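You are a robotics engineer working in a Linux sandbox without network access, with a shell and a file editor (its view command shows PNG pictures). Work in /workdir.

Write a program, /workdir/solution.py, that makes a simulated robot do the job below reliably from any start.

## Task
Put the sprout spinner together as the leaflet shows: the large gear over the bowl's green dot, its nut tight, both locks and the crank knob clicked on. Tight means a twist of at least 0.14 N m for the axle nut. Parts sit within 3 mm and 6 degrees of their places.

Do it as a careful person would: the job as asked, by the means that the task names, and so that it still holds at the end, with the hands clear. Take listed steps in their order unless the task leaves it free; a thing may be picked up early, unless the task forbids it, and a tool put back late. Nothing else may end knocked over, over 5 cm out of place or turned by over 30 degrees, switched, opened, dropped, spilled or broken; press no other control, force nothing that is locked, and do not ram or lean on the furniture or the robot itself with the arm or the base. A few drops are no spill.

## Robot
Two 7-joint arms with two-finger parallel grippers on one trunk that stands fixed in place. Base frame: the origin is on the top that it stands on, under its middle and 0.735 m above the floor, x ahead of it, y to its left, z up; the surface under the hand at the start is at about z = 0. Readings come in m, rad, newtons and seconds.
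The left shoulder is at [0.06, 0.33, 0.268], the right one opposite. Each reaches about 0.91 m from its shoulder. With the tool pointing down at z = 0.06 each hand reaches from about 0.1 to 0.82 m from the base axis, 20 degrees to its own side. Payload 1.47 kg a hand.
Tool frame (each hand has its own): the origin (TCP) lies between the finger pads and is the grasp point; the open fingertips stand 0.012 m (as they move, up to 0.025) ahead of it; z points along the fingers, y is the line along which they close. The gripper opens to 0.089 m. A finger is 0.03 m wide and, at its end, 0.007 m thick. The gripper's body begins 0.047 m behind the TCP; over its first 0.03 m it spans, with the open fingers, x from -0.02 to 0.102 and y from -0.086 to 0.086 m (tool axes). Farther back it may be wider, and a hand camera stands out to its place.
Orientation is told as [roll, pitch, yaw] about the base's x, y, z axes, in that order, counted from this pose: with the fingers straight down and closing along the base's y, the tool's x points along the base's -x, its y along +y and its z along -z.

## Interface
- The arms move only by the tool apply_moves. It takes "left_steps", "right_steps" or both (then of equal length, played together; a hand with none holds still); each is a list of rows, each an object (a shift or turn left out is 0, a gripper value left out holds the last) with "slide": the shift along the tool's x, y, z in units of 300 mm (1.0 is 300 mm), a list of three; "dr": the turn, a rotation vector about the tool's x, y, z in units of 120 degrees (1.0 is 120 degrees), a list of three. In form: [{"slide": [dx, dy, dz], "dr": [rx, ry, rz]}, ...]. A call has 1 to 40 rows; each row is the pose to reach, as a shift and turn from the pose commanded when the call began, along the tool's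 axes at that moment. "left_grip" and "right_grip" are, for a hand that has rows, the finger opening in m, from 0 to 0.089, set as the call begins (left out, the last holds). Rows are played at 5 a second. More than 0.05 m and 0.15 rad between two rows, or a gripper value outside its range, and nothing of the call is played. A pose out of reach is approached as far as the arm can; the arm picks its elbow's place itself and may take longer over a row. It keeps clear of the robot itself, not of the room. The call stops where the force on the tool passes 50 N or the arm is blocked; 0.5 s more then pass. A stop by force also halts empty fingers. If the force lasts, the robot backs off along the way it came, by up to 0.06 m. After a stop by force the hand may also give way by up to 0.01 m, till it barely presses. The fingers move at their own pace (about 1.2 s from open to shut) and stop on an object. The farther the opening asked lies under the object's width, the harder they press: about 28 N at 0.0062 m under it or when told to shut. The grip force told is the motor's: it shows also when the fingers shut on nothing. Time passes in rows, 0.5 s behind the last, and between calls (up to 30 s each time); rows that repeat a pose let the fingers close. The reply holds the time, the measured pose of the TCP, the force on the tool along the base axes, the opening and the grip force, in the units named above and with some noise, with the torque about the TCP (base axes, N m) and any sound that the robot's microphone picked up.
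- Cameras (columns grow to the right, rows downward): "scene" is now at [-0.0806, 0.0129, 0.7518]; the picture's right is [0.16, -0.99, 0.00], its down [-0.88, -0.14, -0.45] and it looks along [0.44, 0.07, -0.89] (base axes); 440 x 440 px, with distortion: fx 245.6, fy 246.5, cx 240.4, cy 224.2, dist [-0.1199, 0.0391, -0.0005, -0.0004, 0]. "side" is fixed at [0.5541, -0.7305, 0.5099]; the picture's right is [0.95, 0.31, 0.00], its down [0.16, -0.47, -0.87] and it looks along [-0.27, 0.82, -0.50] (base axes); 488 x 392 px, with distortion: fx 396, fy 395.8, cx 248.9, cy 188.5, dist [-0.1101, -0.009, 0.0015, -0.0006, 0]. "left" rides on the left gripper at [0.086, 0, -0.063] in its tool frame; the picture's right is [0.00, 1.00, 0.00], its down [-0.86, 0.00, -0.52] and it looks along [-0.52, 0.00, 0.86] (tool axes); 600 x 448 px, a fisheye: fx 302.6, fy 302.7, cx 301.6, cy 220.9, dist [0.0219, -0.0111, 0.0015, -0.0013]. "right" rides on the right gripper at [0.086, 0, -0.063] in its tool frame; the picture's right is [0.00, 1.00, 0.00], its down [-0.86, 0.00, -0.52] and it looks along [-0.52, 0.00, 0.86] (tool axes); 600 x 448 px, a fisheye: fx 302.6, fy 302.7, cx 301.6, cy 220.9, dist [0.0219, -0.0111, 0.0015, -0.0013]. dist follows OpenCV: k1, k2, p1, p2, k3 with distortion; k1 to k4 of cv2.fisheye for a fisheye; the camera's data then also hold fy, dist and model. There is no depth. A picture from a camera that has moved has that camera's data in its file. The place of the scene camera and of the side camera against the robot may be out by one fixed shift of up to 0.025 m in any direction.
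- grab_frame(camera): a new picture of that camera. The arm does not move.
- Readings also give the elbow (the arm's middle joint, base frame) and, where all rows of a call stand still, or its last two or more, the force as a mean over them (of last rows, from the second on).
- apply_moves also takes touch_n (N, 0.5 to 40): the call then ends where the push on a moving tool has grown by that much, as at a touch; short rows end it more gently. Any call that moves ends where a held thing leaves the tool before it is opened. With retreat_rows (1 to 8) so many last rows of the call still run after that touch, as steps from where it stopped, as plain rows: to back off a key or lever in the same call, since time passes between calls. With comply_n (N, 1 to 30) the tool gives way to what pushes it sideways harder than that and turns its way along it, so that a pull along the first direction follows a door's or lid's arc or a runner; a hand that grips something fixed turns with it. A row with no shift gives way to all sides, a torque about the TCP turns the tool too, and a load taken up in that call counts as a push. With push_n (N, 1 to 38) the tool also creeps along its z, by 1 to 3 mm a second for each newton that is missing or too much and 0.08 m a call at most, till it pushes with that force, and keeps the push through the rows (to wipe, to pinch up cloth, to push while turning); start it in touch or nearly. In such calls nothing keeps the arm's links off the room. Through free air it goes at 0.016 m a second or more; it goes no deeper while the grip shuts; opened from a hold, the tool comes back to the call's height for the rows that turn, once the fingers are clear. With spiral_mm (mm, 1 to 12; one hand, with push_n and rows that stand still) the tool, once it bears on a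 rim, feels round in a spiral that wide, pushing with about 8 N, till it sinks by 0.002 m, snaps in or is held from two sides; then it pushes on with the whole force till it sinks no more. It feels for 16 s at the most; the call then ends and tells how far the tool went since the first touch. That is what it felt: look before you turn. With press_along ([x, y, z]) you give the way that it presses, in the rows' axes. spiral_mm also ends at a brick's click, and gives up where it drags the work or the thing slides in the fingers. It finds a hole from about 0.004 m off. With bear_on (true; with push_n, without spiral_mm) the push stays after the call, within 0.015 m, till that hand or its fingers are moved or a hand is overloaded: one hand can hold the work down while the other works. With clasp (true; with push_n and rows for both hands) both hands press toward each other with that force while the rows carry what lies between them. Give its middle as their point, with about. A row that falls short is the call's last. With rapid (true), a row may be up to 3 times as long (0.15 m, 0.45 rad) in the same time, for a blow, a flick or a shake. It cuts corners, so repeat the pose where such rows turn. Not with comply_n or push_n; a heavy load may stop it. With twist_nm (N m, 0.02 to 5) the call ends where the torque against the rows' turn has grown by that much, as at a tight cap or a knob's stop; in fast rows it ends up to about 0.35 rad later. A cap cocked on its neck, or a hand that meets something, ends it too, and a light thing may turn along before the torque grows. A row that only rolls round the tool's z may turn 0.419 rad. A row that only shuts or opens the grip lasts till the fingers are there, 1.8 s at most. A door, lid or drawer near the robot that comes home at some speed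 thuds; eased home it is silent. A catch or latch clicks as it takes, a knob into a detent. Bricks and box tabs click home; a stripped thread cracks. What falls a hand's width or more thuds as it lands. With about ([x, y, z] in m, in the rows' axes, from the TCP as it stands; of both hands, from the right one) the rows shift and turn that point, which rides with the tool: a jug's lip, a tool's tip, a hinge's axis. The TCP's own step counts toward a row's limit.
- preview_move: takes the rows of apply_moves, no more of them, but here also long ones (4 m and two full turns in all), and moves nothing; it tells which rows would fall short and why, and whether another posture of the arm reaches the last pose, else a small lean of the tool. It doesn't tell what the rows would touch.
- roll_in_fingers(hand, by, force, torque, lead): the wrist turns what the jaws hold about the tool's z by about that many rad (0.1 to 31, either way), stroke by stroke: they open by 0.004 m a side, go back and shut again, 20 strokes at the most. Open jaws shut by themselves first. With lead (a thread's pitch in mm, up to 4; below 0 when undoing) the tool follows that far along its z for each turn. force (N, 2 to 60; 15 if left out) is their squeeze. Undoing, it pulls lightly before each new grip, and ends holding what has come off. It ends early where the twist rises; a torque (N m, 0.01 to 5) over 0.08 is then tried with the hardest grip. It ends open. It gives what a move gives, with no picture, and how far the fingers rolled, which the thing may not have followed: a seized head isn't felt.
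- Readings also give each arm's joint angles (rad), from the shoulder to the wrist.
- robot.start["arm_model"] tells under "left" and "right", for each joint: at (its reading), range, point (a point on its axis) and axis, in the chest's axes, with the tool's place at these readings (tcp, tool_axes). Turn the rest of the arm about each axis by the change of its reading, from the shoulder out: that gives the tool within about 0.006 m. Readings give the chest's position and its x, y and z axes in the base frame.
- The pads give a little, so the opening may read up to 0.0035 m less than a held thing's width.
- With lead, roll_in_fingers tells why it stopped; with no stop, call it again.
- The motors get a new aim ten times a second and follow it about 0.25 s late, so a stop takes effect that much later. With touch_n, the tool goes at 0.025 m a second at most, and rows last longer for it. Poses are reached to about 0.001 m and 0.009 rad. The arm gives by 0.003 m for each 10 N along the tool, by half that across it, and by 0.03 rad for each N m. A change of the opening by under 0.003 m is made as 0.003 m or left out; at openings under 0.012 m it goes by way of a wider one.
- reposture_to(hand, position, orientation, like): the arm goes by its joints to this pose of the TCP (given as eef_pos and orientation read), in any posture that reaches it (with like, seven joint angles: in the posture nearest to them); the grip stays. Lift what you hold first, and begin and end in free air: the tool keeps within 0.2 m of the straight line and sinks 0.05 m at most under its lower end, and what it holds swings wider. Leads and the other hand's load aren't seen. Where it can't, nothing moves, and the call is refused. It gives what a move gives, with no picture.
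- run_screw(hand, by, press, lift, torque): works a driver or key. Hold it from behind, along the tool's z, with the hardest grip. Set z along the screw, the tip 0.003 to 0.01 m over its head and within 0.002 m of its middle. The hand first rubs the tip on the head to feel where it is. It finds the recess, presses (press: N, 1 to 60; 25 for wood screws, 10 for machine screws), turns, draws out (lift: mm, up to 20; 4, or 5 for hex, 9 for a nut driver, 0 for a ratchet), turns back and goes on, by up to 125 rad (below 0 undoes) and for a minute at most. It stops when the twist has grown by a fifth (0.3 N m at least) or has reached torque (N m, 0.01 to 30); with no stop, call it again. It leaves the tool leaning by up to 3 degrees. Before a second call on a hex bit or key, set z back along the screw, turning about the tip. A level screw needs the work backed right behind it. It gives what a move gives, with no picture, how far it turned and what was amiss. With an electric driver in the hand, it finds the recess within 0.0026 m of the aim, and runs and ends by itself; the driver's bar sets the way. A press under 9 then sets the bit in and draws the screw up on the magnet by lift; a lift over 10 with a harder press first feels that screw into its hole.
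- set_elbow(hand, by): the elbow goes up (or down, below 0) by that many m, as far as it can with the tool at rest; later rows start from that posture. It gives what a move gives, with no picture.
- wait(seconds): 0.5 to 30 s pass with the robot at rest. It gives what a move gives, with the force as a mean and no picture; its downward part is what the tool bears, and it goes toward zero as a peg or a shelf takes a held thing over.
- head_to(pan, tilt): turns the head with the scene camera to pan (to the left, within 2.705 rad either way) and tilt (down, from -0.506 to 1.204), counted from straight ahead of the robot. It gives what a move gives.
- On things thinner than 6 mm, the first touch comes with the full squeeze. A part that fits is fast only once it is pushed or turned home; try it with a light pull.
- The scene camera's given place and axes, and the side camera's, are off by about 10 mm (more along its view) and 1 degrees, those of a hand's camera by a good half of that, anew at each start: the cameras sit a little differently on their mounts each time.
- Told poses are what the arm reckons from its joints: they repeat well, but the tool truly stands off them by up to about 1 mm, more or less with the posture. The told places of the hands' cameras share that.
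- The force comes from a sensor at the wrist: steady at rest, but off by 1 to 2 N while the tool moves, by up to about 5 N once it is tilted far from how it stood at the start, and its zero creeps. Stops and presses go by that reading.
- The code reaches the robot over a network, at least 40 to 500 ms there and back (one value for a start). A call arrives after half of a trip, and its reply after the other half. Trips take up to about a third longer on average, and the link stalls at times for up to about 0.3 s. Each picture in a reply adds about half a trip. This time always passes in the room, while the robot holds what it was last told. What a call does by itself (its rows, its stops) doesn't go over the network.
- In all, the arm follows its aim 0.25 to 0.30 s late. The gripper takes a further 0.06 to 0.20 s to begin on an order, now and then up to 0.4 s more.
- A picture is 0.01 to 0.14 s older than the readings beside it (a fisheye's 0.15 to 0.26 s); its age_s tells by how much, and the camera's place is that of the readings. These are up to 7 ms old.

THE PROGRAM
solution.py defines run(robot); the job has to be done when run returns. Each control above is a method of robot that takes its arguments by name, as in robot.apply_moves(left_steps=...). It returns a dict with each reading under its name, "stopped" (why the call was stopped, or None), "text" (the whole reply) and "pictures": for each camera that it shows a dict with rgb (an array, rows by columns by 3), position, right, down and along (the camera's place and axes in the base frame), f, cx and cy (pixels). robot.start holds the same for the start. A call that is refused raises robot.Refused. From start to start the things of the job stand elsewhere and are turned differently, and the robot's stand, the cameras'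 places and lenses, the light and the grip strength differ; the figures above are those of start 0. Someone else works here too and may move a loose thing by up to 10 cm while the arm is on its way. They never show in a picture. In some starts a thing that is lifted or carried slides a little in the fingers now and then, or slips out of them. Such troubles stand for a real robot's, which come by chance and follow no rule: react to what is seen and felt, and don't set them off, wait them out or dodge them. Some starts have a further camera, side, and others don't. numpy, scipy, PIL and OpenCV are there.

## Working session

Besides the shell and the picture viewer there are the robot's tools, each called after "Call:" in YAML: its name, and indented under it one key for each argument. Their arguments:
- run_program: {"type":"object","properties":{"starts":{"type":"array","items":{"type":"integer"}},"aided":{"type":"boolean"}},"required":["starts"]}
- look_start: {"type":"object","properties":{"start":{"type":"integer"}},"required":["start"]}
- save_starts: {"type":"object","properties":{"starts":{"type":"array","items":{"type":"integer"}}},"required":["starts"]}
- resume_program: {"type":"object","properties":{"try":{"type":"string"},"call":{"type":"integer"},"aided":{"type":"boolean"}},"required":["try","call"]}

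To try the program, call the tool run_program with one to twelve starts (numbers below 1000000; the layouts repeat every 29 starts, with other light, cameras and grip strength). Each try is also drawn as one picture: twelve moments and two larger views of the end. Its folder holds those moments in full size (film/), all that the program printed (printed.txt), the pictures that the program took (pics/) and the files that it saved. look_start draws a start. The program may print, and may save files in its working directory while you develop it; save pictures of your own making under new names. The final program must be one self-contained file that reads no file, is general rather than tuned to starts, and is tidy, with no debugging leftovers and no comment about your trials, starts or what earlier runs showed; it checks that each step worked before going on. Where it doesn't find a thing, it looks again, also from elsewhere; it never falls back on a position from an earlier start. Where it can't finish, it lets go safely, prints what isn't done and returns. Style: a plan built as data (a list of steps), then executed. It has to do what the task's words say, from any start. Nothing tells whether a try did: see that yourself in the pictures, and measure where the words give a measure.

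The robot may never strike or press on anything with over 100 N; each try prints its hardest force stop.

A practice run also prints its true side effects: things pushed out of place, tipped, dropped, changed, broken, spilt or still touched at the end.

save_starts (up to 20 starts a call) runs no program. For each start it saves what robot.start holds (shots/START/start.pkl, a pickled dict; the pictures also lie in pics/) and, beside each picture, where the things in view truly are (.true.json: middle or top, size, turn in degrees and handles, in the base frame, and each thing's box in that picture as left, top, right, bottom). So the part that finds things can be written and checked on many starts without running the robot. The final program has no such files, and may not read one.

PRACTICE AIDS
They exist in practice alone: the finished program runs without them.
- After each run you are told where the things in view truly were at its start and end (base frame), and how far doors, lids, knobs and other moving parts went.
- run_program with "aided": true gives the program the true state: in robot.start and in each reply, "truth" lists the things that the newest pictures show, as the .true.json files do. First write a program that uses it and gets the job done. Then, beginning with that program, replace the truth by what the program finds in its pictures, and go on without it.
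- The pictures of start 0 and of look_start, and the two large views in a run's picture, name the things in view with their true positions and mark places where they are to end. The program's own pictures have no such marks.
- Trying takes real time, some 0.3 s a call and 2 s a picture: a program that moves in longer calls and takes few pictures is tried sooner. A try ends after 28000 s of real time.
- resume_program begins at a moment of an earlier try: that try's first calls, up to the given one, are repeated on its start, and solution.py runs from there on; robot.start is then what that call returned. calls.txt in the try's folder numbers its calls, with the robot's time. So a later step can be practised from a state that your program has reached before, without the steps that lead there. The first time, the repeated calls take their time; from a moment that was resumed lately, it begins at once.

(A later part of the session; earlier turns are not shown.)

Call:
run_program:
  starts: [174,177,178,179,182,183,188,191,196,197]
  aided: true

```text
start 174: the program ran to its end; ended at 1081 s after 399 calls; force stops 0; side effects: none; picture: runs/038_start174/film.png
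truly, at the start (base frame, m): spinner bowl middle [0.293, 0.073, 0.052], turned -105.0 degrees; spinner basket middle [0.29, 0.355, 0.04], turned 76.0 degrees; drive disc middle [0.438, 0.525, 0.033], turned -84.0 degrees; spinner lid middle [0.385, -0.193, 0.024], turned -92.0 degrees; small gear middle [0.304, 0.23, 0.01], turned 129.0 degrees; large gear middle [0.198, -0.144, 0.021], turned -102.0 degrees; lid lock middle [0.165, 0.459, 0.01], turned -115.0 degrees; lid lock middle [0.212, -0.284, 0.02], turned 116.0 degrees; axle nut middle [0.326, -0.377, 0.013], turned -43.0 degrees; black crank knob middle [0.208, -0.236, 0.02], turned -7.0 degrees; sprout spinner leaflet middle [0.615, 0.069, 0.133], turned -91.0 degrees; spinner parts board middle [0.34, 0.4, 0.005], turned -90.0 degrees; spinner parts board middle [0.325, -0.211, 0.005], turned -92.0 degrees
truly, at the end (base frame, m): spinner bowl middle [0.293, 0.074, 0.052], turned -105.0 degrees; spinner basket middle [0.294, 0.074, 0.04], turned 21.0 degrees; drive disc middle [0.293, 0.074, 0.087], turned 168.0 degrees; spinner lid middle [0.294, 0.074, 0.1], turned -105.0 degrees; small gear middle [0.293, 0.074, 0.1], turned -12.0 degrees; large gear middle [0.247, 0.087, 0.101], turned -113.0 degrees; lid lock middle [0.317, 0.163, 0.101], turned 178.0 degrees; lid lock middle [0.27, -0.015, 0.101], turned 135.0 degrees; axle nut middle [0.247, 0.087, 0.118], turned 0.0 degrees; black crank knob middle [0.237, 0.063, 0.12], turned -115.0 degrees; sprout spinner leaflet middle [0.615, 0.069, 0.133], turned -91.0 degrees; spinner parts board middle [0.325, -0.211, 0.005], turned -92.0 degrees
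small gear onto the shaft: the fingers did not shut on the small gear as they should
The spinner is put together.

start 177: the program ran to its end; ended at 947 s after 441 calls; force stops 0; side effects: none; picture: runs/038_start177/film.png
truly, at the start (base frame, m): spinner bowl middle [0.348, -0.209, 0.052], turned -74.0 degrees; spinner basket middle [0.197, 0.078, 0.04], turned 69.0 degrees; drive disc middle [0.378, 0.291, 0.032], turned -101.0 degrees; spinner lid middle [0.427, -0.571, 0.024], turned -8.0 degrees; small gear middle [0.149, 0.209, 0.017], turned 42.0 degrees; large gear middle [0.205, -0.404, 0.019], turned 151.0 degrees; lid lock middle [0.485, 0.13, 0.01], turned -48.0 degrees; lid lock middle [0.275, -0.712, 0.01], turned 65.0 degrees; axle nut middle [0.19, -0.296, 0.013], turned -47.0 degrees; black crank knob middle [0.19, -0.556, 0.019], turned -41.0 degrees; spinner parts board middle [0.32, 0.137, 0.005], turned -81.0 degrees; sprout spinner leaflet middle [0.61, -0.232, 0.133], turned -87.0 degrees
truly, at the end (base frame, m): spinner bowl middle [0.348, -0.209, 0.052], turned -75.0 degrees; spinner basket middle [0.348, -0.209, 0.04], turned 71.0 degrees; drive disc middle [0.349, -0.209, 0.087], turned -48.0 degrees; spinner lid middle [0.348, -0.209, 0.1], turned -74.0 degrees; small gear middle [0.349, -0.209, 0.1], turned 72.0 degrees; large gear middle [0.302, -0.222, 0.101], turned -76.0 degrees; lid lock middle [0.324, -0.12, 0.101], turned -109.0 degrees; lid lock middle [0.373, -0.298, 0.101], turned 56.0 degrees; axle nut middle [0.302, -0.222, 0.118], turned 3.0 degrees; black crank knob middle [0.309, -0.247, 0.12], turned -87.0 degrees; spinner parts board middle [0.32, 0.137, 0.005], turned -81.0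 degrees
The spinner is put together.

start 178: the program ran to its end; ended at 916 s after 385 calls; force stops 0; side effects: none; picture: runs/038_start178/film.png
truly, at the start (base frame, m): spinner bowl middle [0.294, -0.213, 0.052], turned -86.0 degrees; spinner basket middle [0.22, 0.033, 0.04], turned 180.0 degrees; drive disc middle [0.215, 0.229, 0.03], turned -75.0 degrees; spinner lid middle [0.421, -0.586, 0.024], turned -62.0 degrees; small gear middle [0.444, -0.011, 0.02], turned -109.0 degrees; large gear middle [0.143, -0.463, 0.016], turned -109.0 degrees; lid lock middle [0.368, 0.032, 0.02], turned 28.0 degrees; lid lock middle [0.21, -0.589, 0.02], turned -103.0 degrees; axle nut middle [0.461, -0.328, 0.013], turned -105.0 degrees; black crank knob middle [0.344, -0.412, 0.019], turned -135.0 degrees; spinner parts board middle [0.323, 0.074, 0.005], turned -88.0 degrees; sprout spinner leaflet middle [0.622, -0.194, 0.133], turned -92.0 degrees; spinner parts board middle [0.324, -0.5, 0.005], turned -92.0 degrees
truly, at the end (base frame, m): spinner bowl middle [0.293, -0.214, 0.052], turned -84.0 degrees; spinner basket middle [0.293, -0.214, 0.04], turned 55.0 degrees; drive disc middle [0.293, -0.215, 0.087], turned -51.0 degrees; spinner lid middle [0.292, -0.214, 0.1], turned -84.0 degrees; small gear middle [0.292, -0.215, 0.1], turned 69.0 degrees; large gear middle [0.244, -0.219, 0.101], turned 41.0 degrees; lid lock middle [0.284, -0.122, 0.101], turned 16.0 degrees; lid lock middle [0.302, -0.306, 0.101], turned -65.0 degrees; axle nut middle [0.244, -0.219, 0.118], turned 70.0 degrees; black crank knob middle [0.264, -0.202, 0.12], turned 95.0 degrees; sprout spinner leaflet middle [0.622, -0.194, 0.133],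 turned -92.0 degrees; spinner parts board middle [0.323, 0.074, 0.005], turned -88.0 degrees
The spinner is put together.

start 179: the program ran to its end; ended at 1037 s after 393 calls; force stops 0; side effects: none; picture: runs/038_start179/film.png
truly, at the start (base frame, m): spinner bowl middle [0.341, -0.171, 0.052], turned -86.0 degrees; spinner basket middle [0.451, 0.204, 0.04], turned -58.0 degrees; drive disc middle [0.201, 0.233, 0.033], turned -108.0 degrees; spinner lid middle [0.4, -0.5, 0.024], turned -90.0 degrees; small gear middle [0.441, 0.022, 0.02], turned -107.0 degrees; large gear middle [0.162, -0.433, 0.016], turned 152.0 degrees; lid lock middle [0.156, -0.006, 0.01], turned 154.0 degrees; lid lock middle [0.249, -0.699, 0.01], turned -16.0 degrees; axle nut middle [0.442, -0.321, 0.013], turned 69.0 degrees; black crank knob middle [0.318, -0.35, 0.01], turned 167.0 degrees; sprout spinner leaflet middle [0.617, -0.186, 0.133], turned -91.0 degrees; spinner parts board middle [0.338, 0.116, 0.005], turned -92.0 degrees; spinner parts board middle [0.34, -0.52, 0.005], turned -90.0 degrees
truly, at the end (base frame, m): spinner bowl middle [0.333, -0.174, 0.052], turned -91.0 degrees; spinner basket middle [0.333, -0.174, 0.04], turned -141.0 degrees; drive disc middle [0.333, -0.174, 0.087], turned -71.0 degrees; spinner lid middle [0.333, -0.173, 0.1], turned -91.0 degrees; small gear middle [0.333, -0.174, 0.1], turned -137.0 degrees; large gear middle [0.284, -0.173, 0.101], turned -47.0 degrees; lid lock middle [0.332, -0.266, 0.101], turned 156.0 degrees; lid lock middle [0.334, -0.082, 0.101], turned -35.0 degrees; axle nut middle [0.285, -0.173, 0.118], turned 138.0 degrees; black crank knob middle [0.302, -0.192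, 0.12], turned -64.0 degrees; spinner parts board middle [0.338, 0.116, 0.005], turned -92.0 degrees; sprout spinner leaflet middle [0.617, -0.186, 0.133], turned -91.0 degrees
The spinner is put together.

start 182: the program ran to its end; ended at 865 s after 379 calls; force stops 0; side effects: none; picture: runs/038_start182/film.png
truly, at the start (base frame, m): spinner bowl middle [0.323, -0.214, 0.052], turned -74.0 degrees; spinner basket middle [0.264, 0.006, 0.04], turned 165.0 degrees; drive disc middle [0.387, 0.193, 0.033], turned -166.0 degrees; spinner lid middle [0.438, -0.591, 0.024], turned -35.0 degrees; small gear middle [0.271, 0.185, 0.02], turned 125.0 degrees; large gear middle [0.112, -0.468, 0.016], turned -78.0 degrees; lid lock middle [0.238, 0.264, 0.01], turned 135.0 degrees; lid lock middle [0.337, -0.43, 0.02], turned 89.0 degrees; axle nut middle [0.169, -0.534, 0.023], turned 155.0 degrees; black crank knob middle [0.286, -0.455, 0.019], turned -96.0 degrees; sprout spinner leaflet middle [0.614, -0.22, 0.133], turned -91.0 degrees; spinner parts board middle [0.323, 0.081, 0.005], turned -90.0 degrees; spinner parts board middle [0.311, -0.559, 0.005], turned -82.0 degrees
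truly, at the end (base frame, m): spinner bowl middle [0.315, -0.218, 0.052], turned -72.0 degrees; spinner basket middle [0.314, -0.217, 0.04], turned -140.0 degrees; drive disc middle [0.315, -0.218, 0.087], turned 132.0 degrees; spinner lid middle [0.314, -0.218, 0.1], turned -72.0 degrees; small gear middle [0.315, -0.217, 0.1], turned 5.0 degrees; large gear middle [0.268, -0.233, 0.101], turned 70.0 degrees; lid lock middle [0.286, -0.13, 0.101], turned 176.0 degrees; lid lock middle [0.343, -0.305, 0.101], turned 130.0 degrees; axle nut middle [0.269, -0.233, 0.118], turned -82.0 degrees; black crank knob middle [0.277, -0.208, 0.12], turned 107.0 degrees; spinner parts board middle [0.323, 0.081, 0.005], turned -90.0 degrees
The spinner is put together.

start 183: the program ran to its end; ended at 921 s after 387 calls; force stops 0; side effects: none; picture: runs/038_start183/film.png
truly, at the start (base frame, m): spinner bowl middle [0.293, -0.228, 0.052], turned -94.0 degrees; spinner basket middle [0.297, 0.004, 0.04], turned -55.0 degrees; drive disc middle [0.457, 0.2, 0.033], turned -167.0 degrees; spinner lid middle [0.4, -0.5, 0.024], turned -90.0 degrees; small gear middle [0.157, 0.028, 0.01], turned -23.0 degrees; large gear middle [0.177, -0.398, 0.018], turned -162.0 degrees; lid lock middle [0.222, 0.252, 0.01], turned -117.0 degrees; lid lock middle [0.32, -0.644, 0.02], turned -70.0 degrees; axle nut middle [0.162, -0.496, 0.013], turned -17.0 degrees; black crank knob middle [0.226, -0.632, 0.019], turned 108.0 degrees; spinner parts board middle [0.34, 0.1, 0.005], turned -90.0 degrees; sprout spinner leaflet middle [0.623, -0.218, 0.133], turned -90.0 degrees; spinner parts board middle [0.34, -0.52, 0.005], turned -90.0 degrees
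truly, at the end (base frame, m): spinner bowl middle [0.293, -0.228, 0.052], turned -94.0 degrees; spinner basket middle [0.293, -0.228, 0.04], turned 150.0 degrees; drive disc middle [0.293, -0.228, 0.087], turned 103.0 degrees; spinner lid middle [0.293, -0.228, 0.1], turned -94.0 degrees; small gear middle [0.293, -0.228, 0.1], turned -84.0 degrees; large gear middle [0.245, -0.224, 0.101], turned -45.0 degrees; lid lock middle [0.3, -0.136, 0.101], turned -100.0 degrees; lid lock middle [0.287, -0.32, 0.101], turned -72.0 degrees; axle nut middle [0.245, -0.224, 0.118], turned 179.0 degrees; black crank knob middle [0.263, -0.242, 0.12], turned -54.0 degrees; sprout spinner leaflet middle [0.623, -0.218, 0.133], turned -90.0 degrees; spinner parts board middle [0.34, 0.1, 0.005], turned -90.0 degrees
The spinner is put together.

start 188: the program ran to its end; ended at 890 s after 405 calls; force stops 0; side effects: none; picture: runs/038_start188/film.png
truly, at the start (base frame, m): spinner bowl middle [0.283, -0.2, 0.052], turned -97.0 degrees; spinner basket middle [0.25, 0.038, 0.04], turned -98.0 degrees; drive disc middle [0.462, 0.156, 0.033], turned -88.0 degrees; spinner lid middle [0.415, -0.606, 0.024], turned 110.0 degrees; small gear middle [0.414, -0.051, 0.02], turned 140.0 degrees; large gear middle [0.132, -0.575, 0.016], turned 72.0 degrees; lid lock middle [0.299, 0.209, 0.02], turned -177.0 degrees; lid lock middle [0.208, -0.391, 0.02], turned 178.0 degrees; axle nut middle [0.376, -0.349, 0.013], turned -144.0 degrees; black crank knob middle [0.133, -0.5, 0.01], turned 85.0 degrees; sprout spinner leaflet middle [0.61, -0.231, 0.133], turned -90.0 degrees; spinner parts board middle [0.312, -0.517, 0.005], turned -90.0 degrees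; spinner parts board middle [0.322, 0.089, 0.005], turned -98.0 degrees
truly, at the end (base frame, m): spinner bowl middle [0.281, -0.199, 0.052], turned -100.0 degrees; spinner basket middle [0.281, -0.2, 0.04], turned 108.0 degrees; drive disc middle [0.281, -0.199, 0.087], turned -92.0 degrees; spinner lid middle [0.281, -0.2, 0.1], turned -100.0 degrees; small gear middle [0.281, -0.199, 0.1], turned -144.0 degrees; large gear middle [0.233, -0.192, 0.101], turned 83.0 degrees; lid lock middle [0.297, -0.109, 0.101], turned 119.0 degrees; lid lock middle [0.265, -0.29, 0.101], turned 178.0 degrees; axle nut middle [0.234, -0.192, 0.118], turned -125.0 degrees; black crank knob middle [0.237, -0.166, 0.12], turned 94.0 degrees; sprout spinner leaflet middle [0.61, -0.231, 0.133], turned -90.0 degrees; spinner parts board middle [0.322, 0.089, 0.005], turned -98.0 degrees
drive disc onto the basket: the drive disc slipped out of the fingers
large gear onto the axle: the large gear slipped out of the fingers
The spinner is put together.

start 191: the program ran to its end; ended at 992 s after 452 calls; force stops 0; side effects: none; picture: runs/038_start191/film.png
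truly, at the start (base frame, m): spinner bowl middle [0.327, -0.202, 0.052], turned -90.0 degrees; spinner basket middle [0.234, 0.085, 0.04], turned 100.0 degrees; drive disc middle [0.33, 0.293, 0.03], turned 161.0 degrees; spinner lid middle [0.442, -0.577, 0.024], turned 72.0 degrees; small gear middle [0.467, -0.084, 0.01], turned 61.0 degrees; large gear middle [0.245, -0.522, 0.021], turned 105.0 degrees; lid lock middle [0.21, -0.081, 0.01], turned -81.0 degrees; lid lock middle [0.181, -0.396, 0.01], turned -26.0 degrees; axle nut middle [0.166, -0.463, 0.013], turned -68.0 degrees; black crank knob middle [0.318, -0.368, 0.014], turned 86.0 degrees; napkin middle [0.282, -0.794, 0.022], its own corners [[0.389, -0.796, 0.006], [0.292, -0.758, 0.001], [0.171, -0.768, 0.001], [0.261, -0.852, 0.001]], 16% lying open; sprout spinner leaflet middle [0.615, -0.22, 0.133], turned -90.0 degrees; spinner parts board middle [0.333, 0.129, 0.005], turned -85.0 degrees; spinner parts board middle [0.34, -0.52, 0.005], turned -90.0 degrees
truly, at the end (base frame, m): spinner bowl middle [0.336, -0.218, 0.052], turned -111.0 degrees; spinner basket middle [0.336, -0.218, 0.04], turned -32.0 degrees; drive disc middle [0.336, -0.218, 0.087], turned 178.0 degrees; spinner lid middle [0.336, -0.218, 0.1], turned -111.0 degrees; small gear middle [0.336, -0.218, 0.1], turned 58.0 degrees; large gear middle [0.292, -0.2, 0.101], turned 97.0 degrees; lid lock middle [0.37, -0.132, 0.101], turned -134.0 degrees; lid lock middle [0.303, -0.303, 0.101], turned -15.0 degrees; axle nut middle [0.291, -0.2, 0.118], turned -33.0 degrees; black crank knob middle [0.289, -0.174, 0.12], turned 64.0 degrees
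click the first lock on: the lock is no longer where it was
The spinner is put together.

start 196: the program ran to its end; ended at 1018 s after 454 calls; force stops 0; side effects: none; picture: runs/038_start196/film.png
truly, at the start (base frame, m): spinner bowl middle [0.317, -0.214, 0.052], turned -86.0 degrees; spinner basket middle [0.169, 0.002, 0.04], turned -8.0 degrees; drive disc middle [0.438, 0.207, 0.033], turned -118.0 degrees; spinner lid middle [0.487, -0.548, 0.024], turned 171.0 degrees; small gear middle [0.351, 0.041, 0.02], turned 25.0 degrees; large gear middle [0.257, -0.574, 0.021], turned -47.0 degrees; lid lock middle [0.278, 0.26, 0.012], turned 171.0 degrees; lid lock middle [0.345, -0.352, 0.01], turned -168.0 degrees; axle nut middle [0.171, -0.503, 0.013], turned 67.0 degrees; black crank knob middle [0.221, -0.678, 0.02], turned -167.0 degrees; spinner parts board middle [0.311, 0.098, 0.005], turned -96.0 degrees; sprout spinner leaflet middle [0.621, -0.208, 0.133], turned -88.0 degrees; spinner parts board middle [0.339, -0.541, 0.005], turned -87.0 degrees
truly, at the end (base frame, m): spinner bowl middle [0.378, -0.185, 0.052], turned -86.0 degrees; spinner basket middle [0.378, -0.185, 0.04], turned -71.0 degrees; drive disc middle [0.378, -0.185, 0.087], turned -133.0 degrees; spinner lid middle [0.378, -0.186, 0.1], turned -85.0 degrees; small gear middle [0.378, -0.185, 0.1], turned -5.0 degrees; large gear middle [0.33, -0.189, 0.101], turned 78.0 degrees; lid lock middle [0.371, -0.093, 0.101], turned -13.0 degrees; lid lock middle [0.385, -0.277, 0.101], turned -148.0 degrees; axle nut middle [0.33, -0.189, 0.118], turned -47.0 degrees; black crank knob middle [0.335, -0.164, 0.12], turned 85.0 degrees;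 spinner parts board middle [0.311, 0.098, 0.005], turned -96.0 degrees
The spinner is put together.

start 197: the program ran to its end; ended at 999 s after 476 calls; force stops 0; side effects: none; picture: runs/038_start197/film.png
truly, at the start (base frame, m): spinner bowl middle [0.318, -0.195, 0.052], turned -89.0 degrees; spinner basket middle [0.148, 0.175, 0.039], turned -48.0 degrees; drive disc middle [0.357, 0.208, 0.033], turned 117.0 degrees; spinner lid middle [0.396, -0.535, 0.024], turned -96.0 degrees; small gear middle [0.352, 0.039, 0.02], turned 24.0 degrees; large gear middle [0.168, -0.393, 0.019], turned -84.0 degrees; lid lock middle [0.43, -0.104, 0.01], turned -123.0 degrees; lid lock middle [0.155, -0.607, 0.009], turned -6.0 degrees; axle nut middle [0.451, -0.27, 0.013], turned -98.0 degrees; black crank knob middle [0.197, -0.503, 0.019], turned 11.0 degrees; napkin middle [0.282, -0.794, 0.022], its own corners [[0.389, -0.796, 0.006], [0.292, -0.758, 0.001], [0.171, -0.768, 0.001], [0.261, -0.852, 0.001]], 16% lying open; spinner parts board middle [0.305, 0.075, 0.005], turned -92.0 degrees; sprout spinner leaflet middle [0.608, -0.205, 0.133], turned -88.0 degrees; spinner parts board middle [0.315, -0.483, 0.005], turned -98.0 degrees
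truly, at the end (base frame, m): spinner bowl middle [0.319, -0.195, 0.052], turned -89.0 degrees; spinner basket middle [0.319, -0.195, 0.04], turned -1.0 degrees; drive disc middle [0.319, -0.195, 0.087], turned 78.0 degrees; spinner lid middle [0.318, -0.195, 0.1], turned -89.0 degrees; small gear middle [0.319, -0.195, 0.1], turned -46.0 degrees; large gear middle [0.27, -0.196, 0.101], turned 53.0 degrees; lid lock middle [0.32, -0.287, 0.101], turned -111.0 degrees; lid lock middle [0.317, -0.103, 0.101], turned 17.0 degrees; axle nut middle [0.27, -0.196, 0.118], turned 3.0 degrees; black crank knob middle [0.286, -0.175, 0.12], turned 108.0 degrees; spinner parts board middle [0.305, 0.075, 0.005], turned -92.0 degrees
The spinner is put together.
```

```bash
cd /workdir; python dev/U.py 038 2>&1 | cut -c1-220 | head -120
```

```text
bask 174 86s L(-0.8 -0.4 -0.0) L a7 u-1 d4.5 t8 H.59/.64(0.2 -0.4 -0.1) S.67/.43(-0.1 0.5 -0.4) on -0.7[0.6 -0.6] I.55(-0.9 -0.3 -0.8)
bask 177 65s L(0.2 0.1 -0.0) R a8 u-1 d4.5 t8 H.56/.55(1.1 0.2 -0.2) S.68/.42(1.5 -0.1 -0.8) on -0.5[0.1 -0.0] I.46(0.4 0.4 -0.6)
bask 178 75s L(-0.2 -0.9 -0.0) L a7 u-1 d4.5 t8 H.52/.52(-0.6 -0.5 -0.4) S.67/.43(0.0 -1.3 -0.7) on -1.0[0.4 -0.4] I.51(0.0 -1.1 -0.7)
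bask 179 82s L(-1.3 0.0 -0.0) R a7 u-1 d4.5 t7 H.57/.56(-0.1 0.3 -0.6) S.70/.39(-0.0 -0.3 -0.7) on -1.1[-0.1 0.3] I.47(-0.4 0.1 -0.7)
bask 182 96s L(-0.9 -0.5 -0.0) L a7 u-1 d4.5 t7 H.62/.61(-0.5 0.7 -1.5) S.68/.45(-0.7 0.7 -1.5) SPIRAL on -1.9[-8.6 -1.5] FIND_SPIN
bask 183 78s L(-0.3 0.3 -0.0) L a7 u-1 d4.5 t8 H.53/.55(0.1 0.3 -0.8) S.64/.47(1.0 0.6 -0.8) on -0.8[-0.2 -0.0] I.50(0.8 -0.5 -0.5)
bask 188 71s L(-0.5 -0.4 -0.0) L a7 u-1 d4.5 t8 H.57/.61(0.9 1.0 -0.5) S.54/.38(0.3 0.5 -0.9) on -0.4[0.4 -0.1] I.52(0.3 -0.6 -0.5)
bask 191 68s L(-1.2 0.3 -0.0) R a7 u-1 d4.5 t8 H.23/.51(-0.6 0.2 -1.3) S.68/.37(-0.1 -0.3 -0.8) on -0.7[0.2 0.8] I.50(-0.6 -0.1 -0.2)
bask 196 71s L(-1.3 0.7 -0.0) R a7 u-1 d4.5 t8 H.63/.61(-0.1 -0.7 -0.4) S.67/.36(-0.5 -0.1 -0.4) SPIRAL on -0.7[-0.3 -0.4] I.51(-0.1 0.2 -0.7)
bask 197 81s L(-0.5 -0.4 -1.2) R a-30 u11 d5.0 t20 H.33/.36(-1.2 0.1 -0.3) S.58/.50(0.2 -0.4 0.0) on -0.3[-0.3 0.4] I.53(-0.6 -0.2 -1.1)
disc 174 68s L(-0.1 -0.1 -0.0) L a-0 u-0 d11.5 t0 H.57/.81(-0.3 -0.2 -1.5) S.68/.47(0.3 0.5 -0.3) on -0.4[0.1 0.3] I.79(-0.2 -0.1 -0.9)
disc 177 69s L(1.1 0.8 -1.1) R a-15 u-0 d11.5 t6 H.55/.76(-0.1 0.6 -1.2) S.63/.50(0.4 -0.0 0.0) on -0.8[0.5 0.0] I.84(0.2 -0.5 -0.8)
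disc 178 71s L(1.4 -1.3 -1.0) R a-30 u-0 d10.0 t31 H.43/.79(-0.9 -1.5 -0.6) S.40/.44(-0.2 -1.7 0.1) on -0.4[-0.1 -0.3] I.86(-0.7 -1.9 -0.8)
disc 179 78s L(-0.9 -0.1 -0.0) R a-37 u-0 d8.5 t38 H.51/.82(-0.4 -0.3 -0.8) S.42/.41(-0.3 -0.6 -0.1) on -0.6[0.4 -0.5] I.79(0.0 -0.7 -0.9)
disc 182 61s L(-0.8 -0.5 -0.0) R a-0 u-0 d11.5 t0 H.46/.81(-1.2 1.2 -0.9) S.70/.48(-0.3 -0.0 -0.6) on -0.5[0.6 0.5] I.79(-0.7 -0.0 -1.2)
disc 183 65s L(0.5 0.6 -0.0) L a7 u0 d11.5 t8 H.76/.82(0.8 0.5 -1.9) S.75/.43(1.2 0.2 -0.7) on -1.1[-0.0 -0.4] I.81(0.9 0.2 -1.0)
disc 188 103s L(0.8 -0.1 -0.0) L a-0 u0 d11.5 t0 thud@? ~ the drive disc slipped out of the fingers !!the drive disc slipped out of the fingers L(-0.2 0.1 -0.0) L a-0 u0 d11.5 t0 H.56/.72(0.0 0.3 -1.8) S.70/.47(-0.4 0.8 
disc 191 67s L(-0.2 0.2 -1.1) R a-7 u-0 d11.5 t4 H.32/.73(0.2 0.4 -1.0) S.75/.49(0.3 -0.2 -0.6) on -0.3[0.5 0.6] I.86(-0.8 -0.9 -0.5)
disc 196 75s L(-0.6 -0.6 -0.0) L a-0 u-0 d11.5 t0 H.65/.83(-0.4 -0.2 -0.8) S.76/.47(-0.1 0.2 -0.3) on -1.0[0.7 -0.4] I.84(-0.1 -0.2 -1.2)
disc 197 65s L(-0.4 -0.4 -0.0) R a0 u0 d11.5 t0 H.60/.79(-0.0 0.4 -1.1) S.69/.44(0.1 0.2 -0.3) on -1.0[0.4 0.2] I.83(0.0 0.1 -0.9)
lid 174 77s L(0.3 -0.3 0.5) L a0 u-0 d11.0 t0 H.37/.76(0.9 -0.2 0.7) S.71/.17(0.3 0.8 -0.4) on 1.3[0.9 -0.3] I.65(0.5 -0.2 -0.2)
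lid 177 65s L(-0.1 0.5 0.5) R a-0 u0 d11.0 t0 H.40/.78(1.4 1.1 1.3) S.67/.21(0.3 0.7 -0.2) on 1.1[0.6 0.2] I.71(1.1 0.1 -0.3)
lid 178 69s L(-1.5 -0.2 0.5) R a-0 u0 d11.0 t0 H.27/.77(-0.2 -0.1 0.0) S.70/.21(-0.6 -0.8 -0.5) on 0.3[-0.0 0.5] I.68(0.1 -1.5 -0.2)
lid 179 76s L(-0.4 0.5 0.5) R a0 u-0 d11.0 t0 H.35/.73(1.2 -0.1 0.9) S.68/.21(-1.0 0.0 -0.4) SPIRAL on 0.8[2.4 -0.1] I.69(-0.9 -0.1 -0.4)
lid 182 77s L(-1.7 0.5 0.5) R a-0 u0 d11.0 t0 H.34/.79(1.4 0.3 1.2) S.69/.20(-1.4 -0.5 -0.5) SPIRAL on 1.3[4.3 -2.9] FIND_SPIN
lid 183 64s L(1.4 -0.8 0.5) R a-0 u0 d11.0 t0 H.61/.71(0.1 0.1 -0.8) S.73/.13(1.3 0.2 -0.4) on -0.0[0.2 -0.4] I.67(0.1 0.1 -0.1)
lid 188 70s L(-0.9 -1.0 0.5) R a-0 u0 d11.0 t0 H.40/.72(1.6 -0.9 0.8) S.73/.14(-0.1 -0.0 -0.4) SPIRAL on 0.6[1.4 0.4] I.72(-0.7 0.0 -1.0)
lid 191 84s L(-0.0 0.4 0.5) R a0 u0 d11.0 t0 H.23/.73(0.7 -0.3 1.7) S.74/.15(-0.1 -0.5 -0.5) SPIRAL on 0.8[-2.1 -1.6] FIND_SPIN
lid 196 89s L(-0.0 0.3 0.5) R a-0 u0 d11.0 t0 H.25/.78(0.9 0.1 0.6) S!.44/.07(-0.2 -0.6 -0.4) FIND_SPIN H.31/.79(0.8 0.4 1.8) S.62/.10(-0.2 -0.2 -0.4) on 1.8[0.8 -0.3] I.71(0.5 0.7 -0.3)
lid 197 55s L(-0.4 0.4 0.5) R a-0 u0 d11.0 t0 H.42/.77(0.9 0.6 0.2) S.72/.19(-0.3 0.3 -0.7) on 0.9[0.7 0.1] I.70(-0.5 1.0 -0.4)
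lock1 174 71s L(-0.9 -0.4 -0.0) R a-30 u10 d4.5 t30 H.62/.53(-0.1 -0.2 -0.4) S.45/.29(-0.8 0.1 -0.4) on -1.4[-0.1 0.4] snap@13
lock1 177 53s L(0.3 0.4 -0.0) R a-15 u-8 d0.0 t15 H.73/.51(1.1 0.6 0.8) S.62/.57(0.7 0.6 0.8) on 0.2[0.5 0.4] snap@13
lock1 178 59s L(-0.8 1.2 -0.0) R a-0 u-0 d6.0 t0 H.56/.44(-1.2 -0.2 -1.1) S.69/.58(-0.6 -0.5 -0.2) SPIRAL on -1.0[0.3 -0.1] snap@17
lock1 179 73s L(-1.0 0.1 -0.0) R a-30 u11 d2.5 t30 H.42/.60(-0.2 -1.0 -0.6) S.45/.34(-0.8 0.3 0.4) SPIRAL-snap on -1.9[0.7 -0.6]
lock1 182 52s L(-1.5 -0.5 -0.0) R a-0 u0 d6.0 t0 H.42/.44(-0.2 -0.1 0.6) S.70/.69(-0.9 -0.5 0.4) on -0.3[0.3 0.5] snap@17
lock1 183 57s L(1.1 -1.2 -0.0) R a-15 u-0 d2.5 t15 H.58/.27(0.8 -0.2 -0.4) S.61/.85(-0.1 0.4 0.3) on -0.7[0.7 -0.1] snap@18
lock1 188 51s L(-0.1 0.3 -0.0) R a-30 u10 d4.5 t30 H.68/.53(-0.7 -0.7 0.4) S.60/.83(-0.7 0.3 0.2) on -0.0[0.7 -0.8] snap@14
lock1 191 92s L(-0.7 0.4 -0.0) R a-30 u11 d2.5 t30 !!the lock is no longer where it was L(0.0 0.5 -0.0) R a-30 u11 d2.5 t30 H.00/.00(0.1 1.1 0.1) S.55/.38(0.1 0.0 0.1) SPIRAL on -0.7[-7.8 -6.0] snap@13 FIND_SPIN
lock1 196 55s L(-0.1 0.3 -0.0) R a-0 u0 d6.0 t0 H.60/.43(-0.5 0.7 -0.5) S.62/.71(0.8 1.3 0.7) on -0.8[0.5 0.4] snap@18
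lock1 197 82s L(-0.2 0.3 -0.0) R a0 u0 d6.0 t0 H.07/.44(-0.7 -0.3 -0.1) S.75/.47(-0.3 0.2 0.3) SPIRAL on -2.2[-0.6 -0.5] PUSH_WITH snap@18
lock2 174 65s L(-0.1 -0.6 0.0) L a-30 u11 d2.5 t30 H.50/.48(-1.8 -0.1 0.4) S.59/.83(-1.6 0.8 0.7) on -0.1[0.7 -0.4] snap@14
lock2 177 63s L(-1.3 -0.2 -0.0) L a-15 u-9 d0.0 t15 H.67/.47(-0.5 1.4 -0.3) S.63/.53(0.1 1.1 0.4) SPIRAL on -0.9[-0.1 -0.2] snap@18
lock2 178 64s L(0.3 -1.9 0.0) L a0 u-0 d6.0 t0 H.44/.41(0.7 -0.2 -0.1) S.59/.81(1.1 -1.5 0.2) SPIRAL on -0.8[-1.3 0.4] snap@21
lock2 179 89s L(-0.5 0.4 -0.0) R a-15 u0 d2.5 t15 H.54/.45(0.4 -0.5 0.2) S.65/.73(-1.6 0.2 0.3) SPIRAL on -0.3[0.5 0.0] snap@17
lock2 182 60s L(-0.9 -0.7 -0.0) R a-30 u10 d4.5 t30 H.00/.00(0.7 -0.3 0.3) S.61/.80(-0.6 -0.7 0.1) on -0.5[0.3 0.2] snap@13
lock2 183 67s L(-0.7 0.5 -0.0) L a-30 u11 d2.5 t30 H.66/.02(0.3 1.0 -0.3) S.58/.34(-1.2 0.8 0.5) SPIRAL-snap on -1.9[-0.1 0.7]
lock2 188 58s L(0.1 0.6 -0.0) R a0 u0 d6.0 t0 H.64/.46(-0.5 0.8 -0.4) S.68/.54(-0.1 0.4 0.7) SPIRAL on -0.8[-0.1 0.7] snap@18
lock2 191 64s L(-0.5 0.3 -0.0) L a-0 u0 d6.0 t0 H.52/.44(0.5 -0.0 -0.6) S.64/.65(-0.1 0.1 0.2) on -0.6[0.4 -0.9] snap@18
lock2 196 122s L(0.3 0.1 -1.3) L a135 u-8 d1.0 t21 RELAY90 H.64/.57(-0.3 1.3 -0.8) L(0.8 0.1 -0.0) R a90 u-9 d5.5 t0 H.61/.53(0.6 0.6 0.6) S.65/.79(-0.7 0.1 -0.1) on 0.2[0.5 0.7] snap@19
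lock2 197 55s L(0.8 0.6 -0.0) R a90 u-11 d5.5 t0 H.45/.54(-1.2 -0.7 -0.2) S.72/.72(-0.1 0.0 -0.2) SPIRAL-snap on -2.1[-0.9 -0.7]
sgear 174 0s 
sgear 177 0s 
sgear 178 0s 
sgear 179 0s 
sgear 182 0s 
sgear 183 0s 
sgear 188 0s 
sgear 191 0s 
sgear 196 0s 
sgear 197 0s 
lgear 174 148s L(-0.6 0.1 -0.5) R a15 u3 d2.5 t15 !!the fingers did not shut on the small gear as they should L(-0.3 -0.3 -0.5) R a-0 u-5 d4.0 t0 H.28/.52(0.4 0.8 -1.0) S.68/.73(0.5 0.1 -0.4) on -1.5[-0.1 1.0] I.66(-0.4 
lgear 177 126s L(0.8 1.1 -1.4) L a60 u-12 d3.0 t39 RELAY0 H.30/.48(-2.1 0.8 -1.2) L(-1.3 -0.2 -0.5) L a0 u5 d4.0 t0 H.47/.48(0.2 0.3 -0.4) S.62/.76(-0.1 -0.0 0.3) on -0.2[0.2 0.7] I.58(-0.3 -0.0 -0.5)
lgear 178 86s L(0.5 -1.0 -0.5) L a0 u5 d4.0 t0 H.47/.48(0.2 -0.2 0.5) S.67/.72(-0.8 -1.0 -0.1) on 0.3[0.7 -0.6] I.62(0.2 -0.7 -0.0)
lgear 179 97s L(-0.0 0.3 -0.5) L a-0 u5 d4.0 t0 H.43/.49(-0.4 0.0 -0.4) S.61/.78(-1.2 -0.3 0.1) on 0.2[0.8 -0.0] I.59(-0.5 0.1 -0.4)
lgear 182 81s L(-0.5 -1.0 -0.5) R a0 u5 d4.0 t0 H.46/.44(0.3 -0.3 -0.4) S.60/.75(-0.4 -0.7 0.0) on 0.4[0.9 0.1] I.59(-2.3 -1.1 -1.2)
lgear 183 84s L(-0.2 0.3 -0.5) R a-30 u12 d3.0 t30 H.40/.59(0.5 -0.5 -0.5) S.50/.53(-1.1 -0.3 -0.1) on -0.3[0.7 0.4] I.63(0.6 0.3 -0.5)
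lgear 188 71s L(-0.8 1.5 -0.5) L a-0 u-5 d4.0 t0 H.30/.48(-0.8 0.5 0.3) S.58/.73(1.1 -0.3 -0.4) on 0.4[-1.0 -0.1] I.62(0.6 0.3 0.0)
lgear 191 80s L(0.2 1.0 -0.5) L a-15 u-6 d3.0 t15 H.53/.48(-1.8 0.3 -0.3) S.68/.81(-0.1 0.6 -1.3) on 0.1[0.3 -0.3] I.57(-0.1 0.5 -0.3)
lgear 196 83s L(-0.4 -0.3 -0.5) L a-0 u-5 d4.0 t0 H.59/.48(0.8 0.2 -0.6) S.76/.74(0.1 1.1 -0.3) on -0.8[0.2 -1.2] I.62(-0.2 -0.3 -0.5)
lgear 197 72s L(-0.4 -0.2 -0.5) L a-0 u5 d4.0 t0 H.21/.51(0.9 0.2 0.9) S.62/.79(-0.6 0.9 -0.3) on 0.6[0.7 -0.6] I.57(-0.2 0.5 -0.7)
nut 174 95s L(-0.6 0.1 -0.5) L a-7 u2 d1.5 t7 H.32/.75(-0.6 -0.0 -0.3) S.59/.51(-1.1 1.2 -0.1) on -0.9[0.5 0.0] I.58(-0.7 -0.4 -0.9)
nut 177 74s L(-0.3 0.7 -0.6) R SPARE a37 u-13 d1.0 t25 H.36/.88(0.1 -0.1 -0.6) S.81/.30(-0.2 0.2 -0.2) on -0.4[0.3 0.5] I.67(0.3 -0.5 -1.0)
nut 178 76s L(-0.8 0.7 -0.6) R a38 u-11 d3.0 t29 H.31/.54(0.2 -1.0 -0.4) S.71/.56(-0.1 -1.9 -0.3) on -0.4[0.5 0.3] I.67(-0.8 -1.5 -0.1)
nut 179 105s L(-1.2 0.6 -0.8) R a-37 u11 d3.0 t42 H.11/.97(0.5 -0.4 -0.2) S.74/.34(-1.6 -0.9 0.5) on -0.6[-0.0 -0.2] I.65(-0.7 0.1 -0.9)
nut 182 72s L(-1.4 0.4 -1.2) R a38 u-11 d3.0 t46 H.35/.60(-1.1 0.3 -0.8) S.73/.31(-1.4 0.2 0.2) on -0.8[0.3 -0.0] I.67(-0.6 0.3 -1.1)
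nut 183 80s L(0.9 -0.4 -1.2) R a-38 u11 d3.0 t35 H.12/.00(-1.3 -0.7 -1.3) S.68/.28(-1.6 -1.0 0.3) on -1.4[0.6 0.2] I.65(-0.7 0.2 -1.3)
nut 188 109s L(0.4 -0.1 -1.3) R a23 u-8 d2.0 t15 thud@? ~ the large gear slipped out of the fingers !!the large gear slipped out of the fingers L(0.5 -0.5 -0.5) R a-15 u3 d1.0 t15 H.15/.87(0.2 0.1 -3.1) S.76/.35(-1.0 -0.
nut 191 68s L(0.2 0.4 -0.5) R a-15 u3 d1.0 t15 H.08/.87(0.3 0.8 -0.1) S.79/.37(-1.2 -1.7 -0.2) on -0.2[0.7 0.9] I.68(-0.9 -0.6 -0.8)
nut 196 74s L(-0.3 -0.7 -0.5) R a0 u-3 d4.5 t0 H.27/.72(-0.4 0.3 -0.5) S.67/.50(-0.4 -0.7 -0.2) on -1.2[0.5 0.1] I.70(-0.2 -0.4 -1.1)
nut 197 114s L(-0.8 0.4 -1.3) R a-45 u11 d3.0 t32 H.13/.00(-5.0 5.8 -1.3) S.58/.82(0.3 -0.1 0.5) SPIRAL on 4.0[-3.8 4.2] FIND_SPIN
knob 174 223s L(-0.5 -0.2 -0.0) R a-0 u-0 d11.5 t0 H.28/.59(0.4 0.1 -0.7) S.57/.61(-1.1 -0.4 0.3) on -0.9[0.7 0.1]
knob 177 271s L(0.5 0.2 -0.0) R a-30 u-6 d5.5 t30 RELAY0 H.32/.54(0.1 -1.0 -0.9) L(-0.6 0.4 -0.0) L a0 u-0 d11.5 t0 H.32/.58(0.5 -0.2 0.4) S.71/.58(0.1 1.4 0.4) on -0.5[0.1 -0.4]
knob 178 261s L(0.8 -1.0 -0.0) R a-15 u-0 d10.0 t15 RELAY0 H.46/.37(0.0 -1.2 0.1) L(1.1 -1.5 -0.0) L a0 u0 d11.5 t0 H.32/.53(0.1 -0.2 0.2) S.72/.52(-1.2 -1.4 0.1) on 0.2[0.9 0.5]
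knob 179 232s L(-0.4 0.4 -0.0) R a-0 u-0 d11.5 t0 H.42/.59(-0.2 -0.9 0.3) S.77/.60(-1.1 0.7 0.2) on 0.0[0.7 -0.1]
knob 182 206s L(-0.4 -0.1 -0.0) R a-0 u0 d11.5 t0 H.34/.47(0.5 -0.0 0.1) S.61/.63(-2.0 -1.1 -0.7) on -0.1[0.6 0.2]
knob 183 262s L(0.3 -0.8 -0.0) R a-30 u-0 d7.0 t30 RELAY0 H.25/.51(-1.1 0.3 -0.4) L(-0.0 0.9 -0.0) L a-0 u0 d11.5 t0 H.33/.57(0.4 -0.1 -0.5) S.72/.63(0.1 1.0 0.1) on -0.6[0.4 0.2]
knob 188 206s L(0.0 -0.1 -0.0) R a-0 u-0 d11.5 t0 H.35/.55(-0.1 0.0 -0.2) S.64/.51(-0.1 1.4 0.6) on -0.4[0.1 -0.4]
knob 191 261s L(0.0 -0.1 -0.0) R a-30 u-0 d7.0 t30 RELAY0 H.32/.62(0.9 0.9 0.3) L(-0.7 0.4 -0.0) L a0 u0 d11.5 t0 H.26/.30(0.2 -0.7 -0.6) S.76/.70(-1.0 0.1 -0.0) on -0.7[0.8 -0.5]
knob 196 268s L(0.2 -0.1 -0.0) R a-30 u-6 d5.5 t30 RELAY0 H.10/.55(1.0 -0.6 3.4) L(-1.0 -0.2 -0.0) L a-0 u0 d11.5 t0 H.49/.59(-0.6 0.2 0.1) S.66/.58(0.3 0.2 0.1) on -0.7[-0.1 -0.5]
knob 197 268s L(0.2 1.8 -0.0) R a-15 u-8 d9.5 t15 RELAY0 H.40/.39(-1.1 0.4 -1.4) L(-0.3 0.1 -0.0) L a-0 u-0 d11.5 t0 H.34/.59(-0.6 -0.8 -0.4) S.63/.62(-0.8 0.0 -0.5) on -0.8[-0.1 -0.2]
end 174 143s P-111.6/-112.0 L(-0.6 -0.4 -0.5) R a-120 u9 d4.0 t30 RELAY90 H.10/.51(1.4 -0.4 -0.2) L(-0.3 -0.2 0.5) R a-30 u-11 d6.0 t60 H.17/.56(-0.4 -0.6 -2.0) S.62/.58(0.6 0.7 0.3) on -1.8[-0.3 -0.2] snap@18
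end 177 75s P-76.8/-77.0 L(0.2 0.4 0.5) R a-90 u-0 d5.0 t5 H.63/.35(0.3 0.0 -0.4) S!.30/.19(0.6 1.6 -1.3) FIND_SPIN H.62/.27(0.2 -0.2 -0.4) S.53/.15(1.0 0.4 -0.8) on -0.6[-0.7 0.9] snap@17
end 178 69s P39.3/39.0 L(-0.5 -0.5 0.5) R a60 u9 d4.0 t30 H.58/.46(0.4 -0.3 0.6) S.68/.40(-0.3 -1.8 -0.1) SPIRAL-snap on -0.8[0.3 1.9]
end 179 110s P-44.2/-45.0 L(-0.5 0.1 -0.5) R a75 u3 d3.5 t15 H.26/.49(0.8 0.1 -1.3) S.81/.19(-1.1 0.5 0.2) SPIRAL on -2.2[-7.9 0.2] snap@18 FIND_SPIN
end 182 76s P66.8/66.0 L(-1.4 -0.3 0.5) R a75 u3 d3.5 t15 H.25/.49(0.6 0.2 -1.2) S.78/.27(0.3 -1.9 -0.0) SPIRAL on -1.0[-0.4 1.0] snap@16
end 183 73s P-49.9/-50.0 L(0.8 -0.5 0.5) R a60 u9 d4.0 t30 H.42/.50(-0.4 -0.4 -0.3) S.75/.33(1.1 0.9 -0.2) SPIRAL on -0.5[1.8 0.5] snap@18
end 188 69s P81.0/82.0 L(-0.1 -0.2 -0.5) R a-45 u-9 d3.0 t45 H.00/.00(0.1 0.6 -0.3) S.69/.33(0.7 -0.8 -0.1) on 0.1[0.5 0.9] snap@14
end 191 133s P97.8/98.0 RECOGNISE L(0.0 0.9 -1.1) R a-105 u3 d3.5 t10 RELAY90 H.21/.54(0.1 1.1 -0.2) L(-1.3 0.1 0.5) R a-75 u-3 d3.5 t15 H.60/.53(-0.1 0.8 -0.7) S!.33/.15(-1.0 -1.4 -0.2) FIND_SPIN H.57/.53(-0.3 0.4 -1.2)
end 196 80s P77.6/78.0 L(-0.1 0.3 -0.5) R a75 u3 d3.5 t15 H.46/.45(-0.1 0.8 0.9) S.79/.30(0.8 -1.3 0.2) on 1.4[-0.2 1.2] snap@15
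end 197 132s P52.5/52.0 L(-0.5 1.1 0.5) R a-105 u3 d3.5 t15 RELAY90 H.30/.51(-0.6 -0.1 -0.3) L(0.1 -0.1 0.5) R a-75 u-3 d3.5 t15 H.49/.52(-0.6 0.3 -0.4) S!.20/.10(0.9 0.3 0.1) FIND_SPIN H.25/.52(-0.6 1.9 0.0) S!.15/.12(0
```

```bash
cd /workdir; cat dev/t151.py | head -30; python dev/t151.py 2>&1 | grep 038 | head -20; cat dev/U.py
```

```text
from E import *
import os
np.set_printoptions(precision=3,suppress=True,linewidth=200)
for d in sorted(glob.glob('/workdir/runs/0*')):
    if not os.path.exists(d+'/calls.pkl'): continue
    nm=d.split('/')[-1].replace('start','')
    try: c=calls(nm)
    except Exception as e: print(nm,'err',e); continue
    for k,x in c.items():
        t=[y for y in x if isinstance(y,dict) and 'text' in y]
        t=t[0]['text'] if t else str(x)
        for l in t.split('\n'):
            if 'leant' in l: print(nm,k,x[0],l[:150])
"""U.py batch [step...]: one line for each attempt at a step"""
import sys,re,glob
steps=[int(a) for a in sys.argv[2:]] or range(3,13)
runs=sorted(glob.glob('/workdir/runs/'+sys.argv[1].replace('_','_start')+('' if '_' in sys.argv[1] else '_*')),key=lambda d:int(d.split('start')[-1]))
def err(l):
    m=re.search(r'ERR\[(.*?)\]',l); return '('+' '.join(f'{float(x):.1f}' for x in m[1].split(','))+')' if m else ''
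for st in steps:
    for d in runs:
        t=open(d+'/log.txt').read(); m=re.search(rf'=== STEP {st} (.*?) call \d+ t=(\d+)\n(.*?)=== (?:STEP|END).*?t=(\d+)',t,re.S)
        if not m: continue
        o=[]; first=True; cur=''
        for l in m[3].split('\n'):
            if l.startswith('> '): cur=l.split()[1] if l.split()[1] in('slide_on','inspect','pick_up','let_go','find_spinner') else cur; first=first or cur=='inspect' and l.startswith('> inspect')
            if l.startswith('< locate') and 'TROUBLE' not in l: o.append('L'+err(l))
            elif l.startswith('< next_move') and 'TROUBLE' not in l: o.append(re.sub(r' \[.*| SEAT','',l.split(' ',4)[4]).replace('right','R').replace('left','L'))
            elif l.startswith('< check_hold'): o.append('H'+re.search(r'q (\S+)',l)[1][1:]+'/'+re.search(r'seen (\S+)',l)[1][1:]+err(l))
            elif l.startswith('< check_spinner'): o.append('S'+('' if 'True' in l else '!')+re.search(r'q (\S+)',l)[1][1:]+'/'+re.search(r'seen (\S+)',l)[1][1:]+err(l))
            elif l.startswith('< slide_on') and 'TROUBLE' not in l: o.append(('on' if 'True' in l else 'NOT')+l.split('short')[1].replace(', ',' ').replace(' off ',''))
            elif 'spiral_mm' in l: o.append('SPIRAL'+('-snap' if 'snap' in l else ''))
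            elif l.startswith('< find_crank_pin') and 'TROUBLE' not in l: o.append('P'+re.search(r' yaw (\S+)',l)[1]+'/'+(re.search(r'tyaw (\S+)',l) or [0,'?'])[1])
            elif l.startswith(('> push_with','> find_spinner','> recognise_aloft','> photograph')): o.append(l.split()[1].upper()[:9])
            elif l.startswith('CRASH'): o.append('CRASH')
            elif 'heard' in l: o.append(re.search(r'heard: ?(\w+)',l)[1]+'@'+(re.search(r"push_n': (\d+)",l) or [0,'?'])[1])
            elif l.startswith('   refine') and cur=='inspect' and first: o.append('I'+re.search(r'q (\S+)',l)[1][1:]+err(l)); first=False
            elif l.startswith('PRINT') and 'together' not in l: o.append('!!'+l.split(': ',1)[-1][:60])
            elif 'TROUBLE' in l and 'travel' in l: o.append('~'+l.split('TROUBLE')[1][:50])
        print(f"{['','','','bask','disc','lid','lock1','lock2','sgear','lgear','nut','knob','end'][st]} {d.split('start')[-1]} {int(m[4])-int(m[2])}s",' '.join(o))
```

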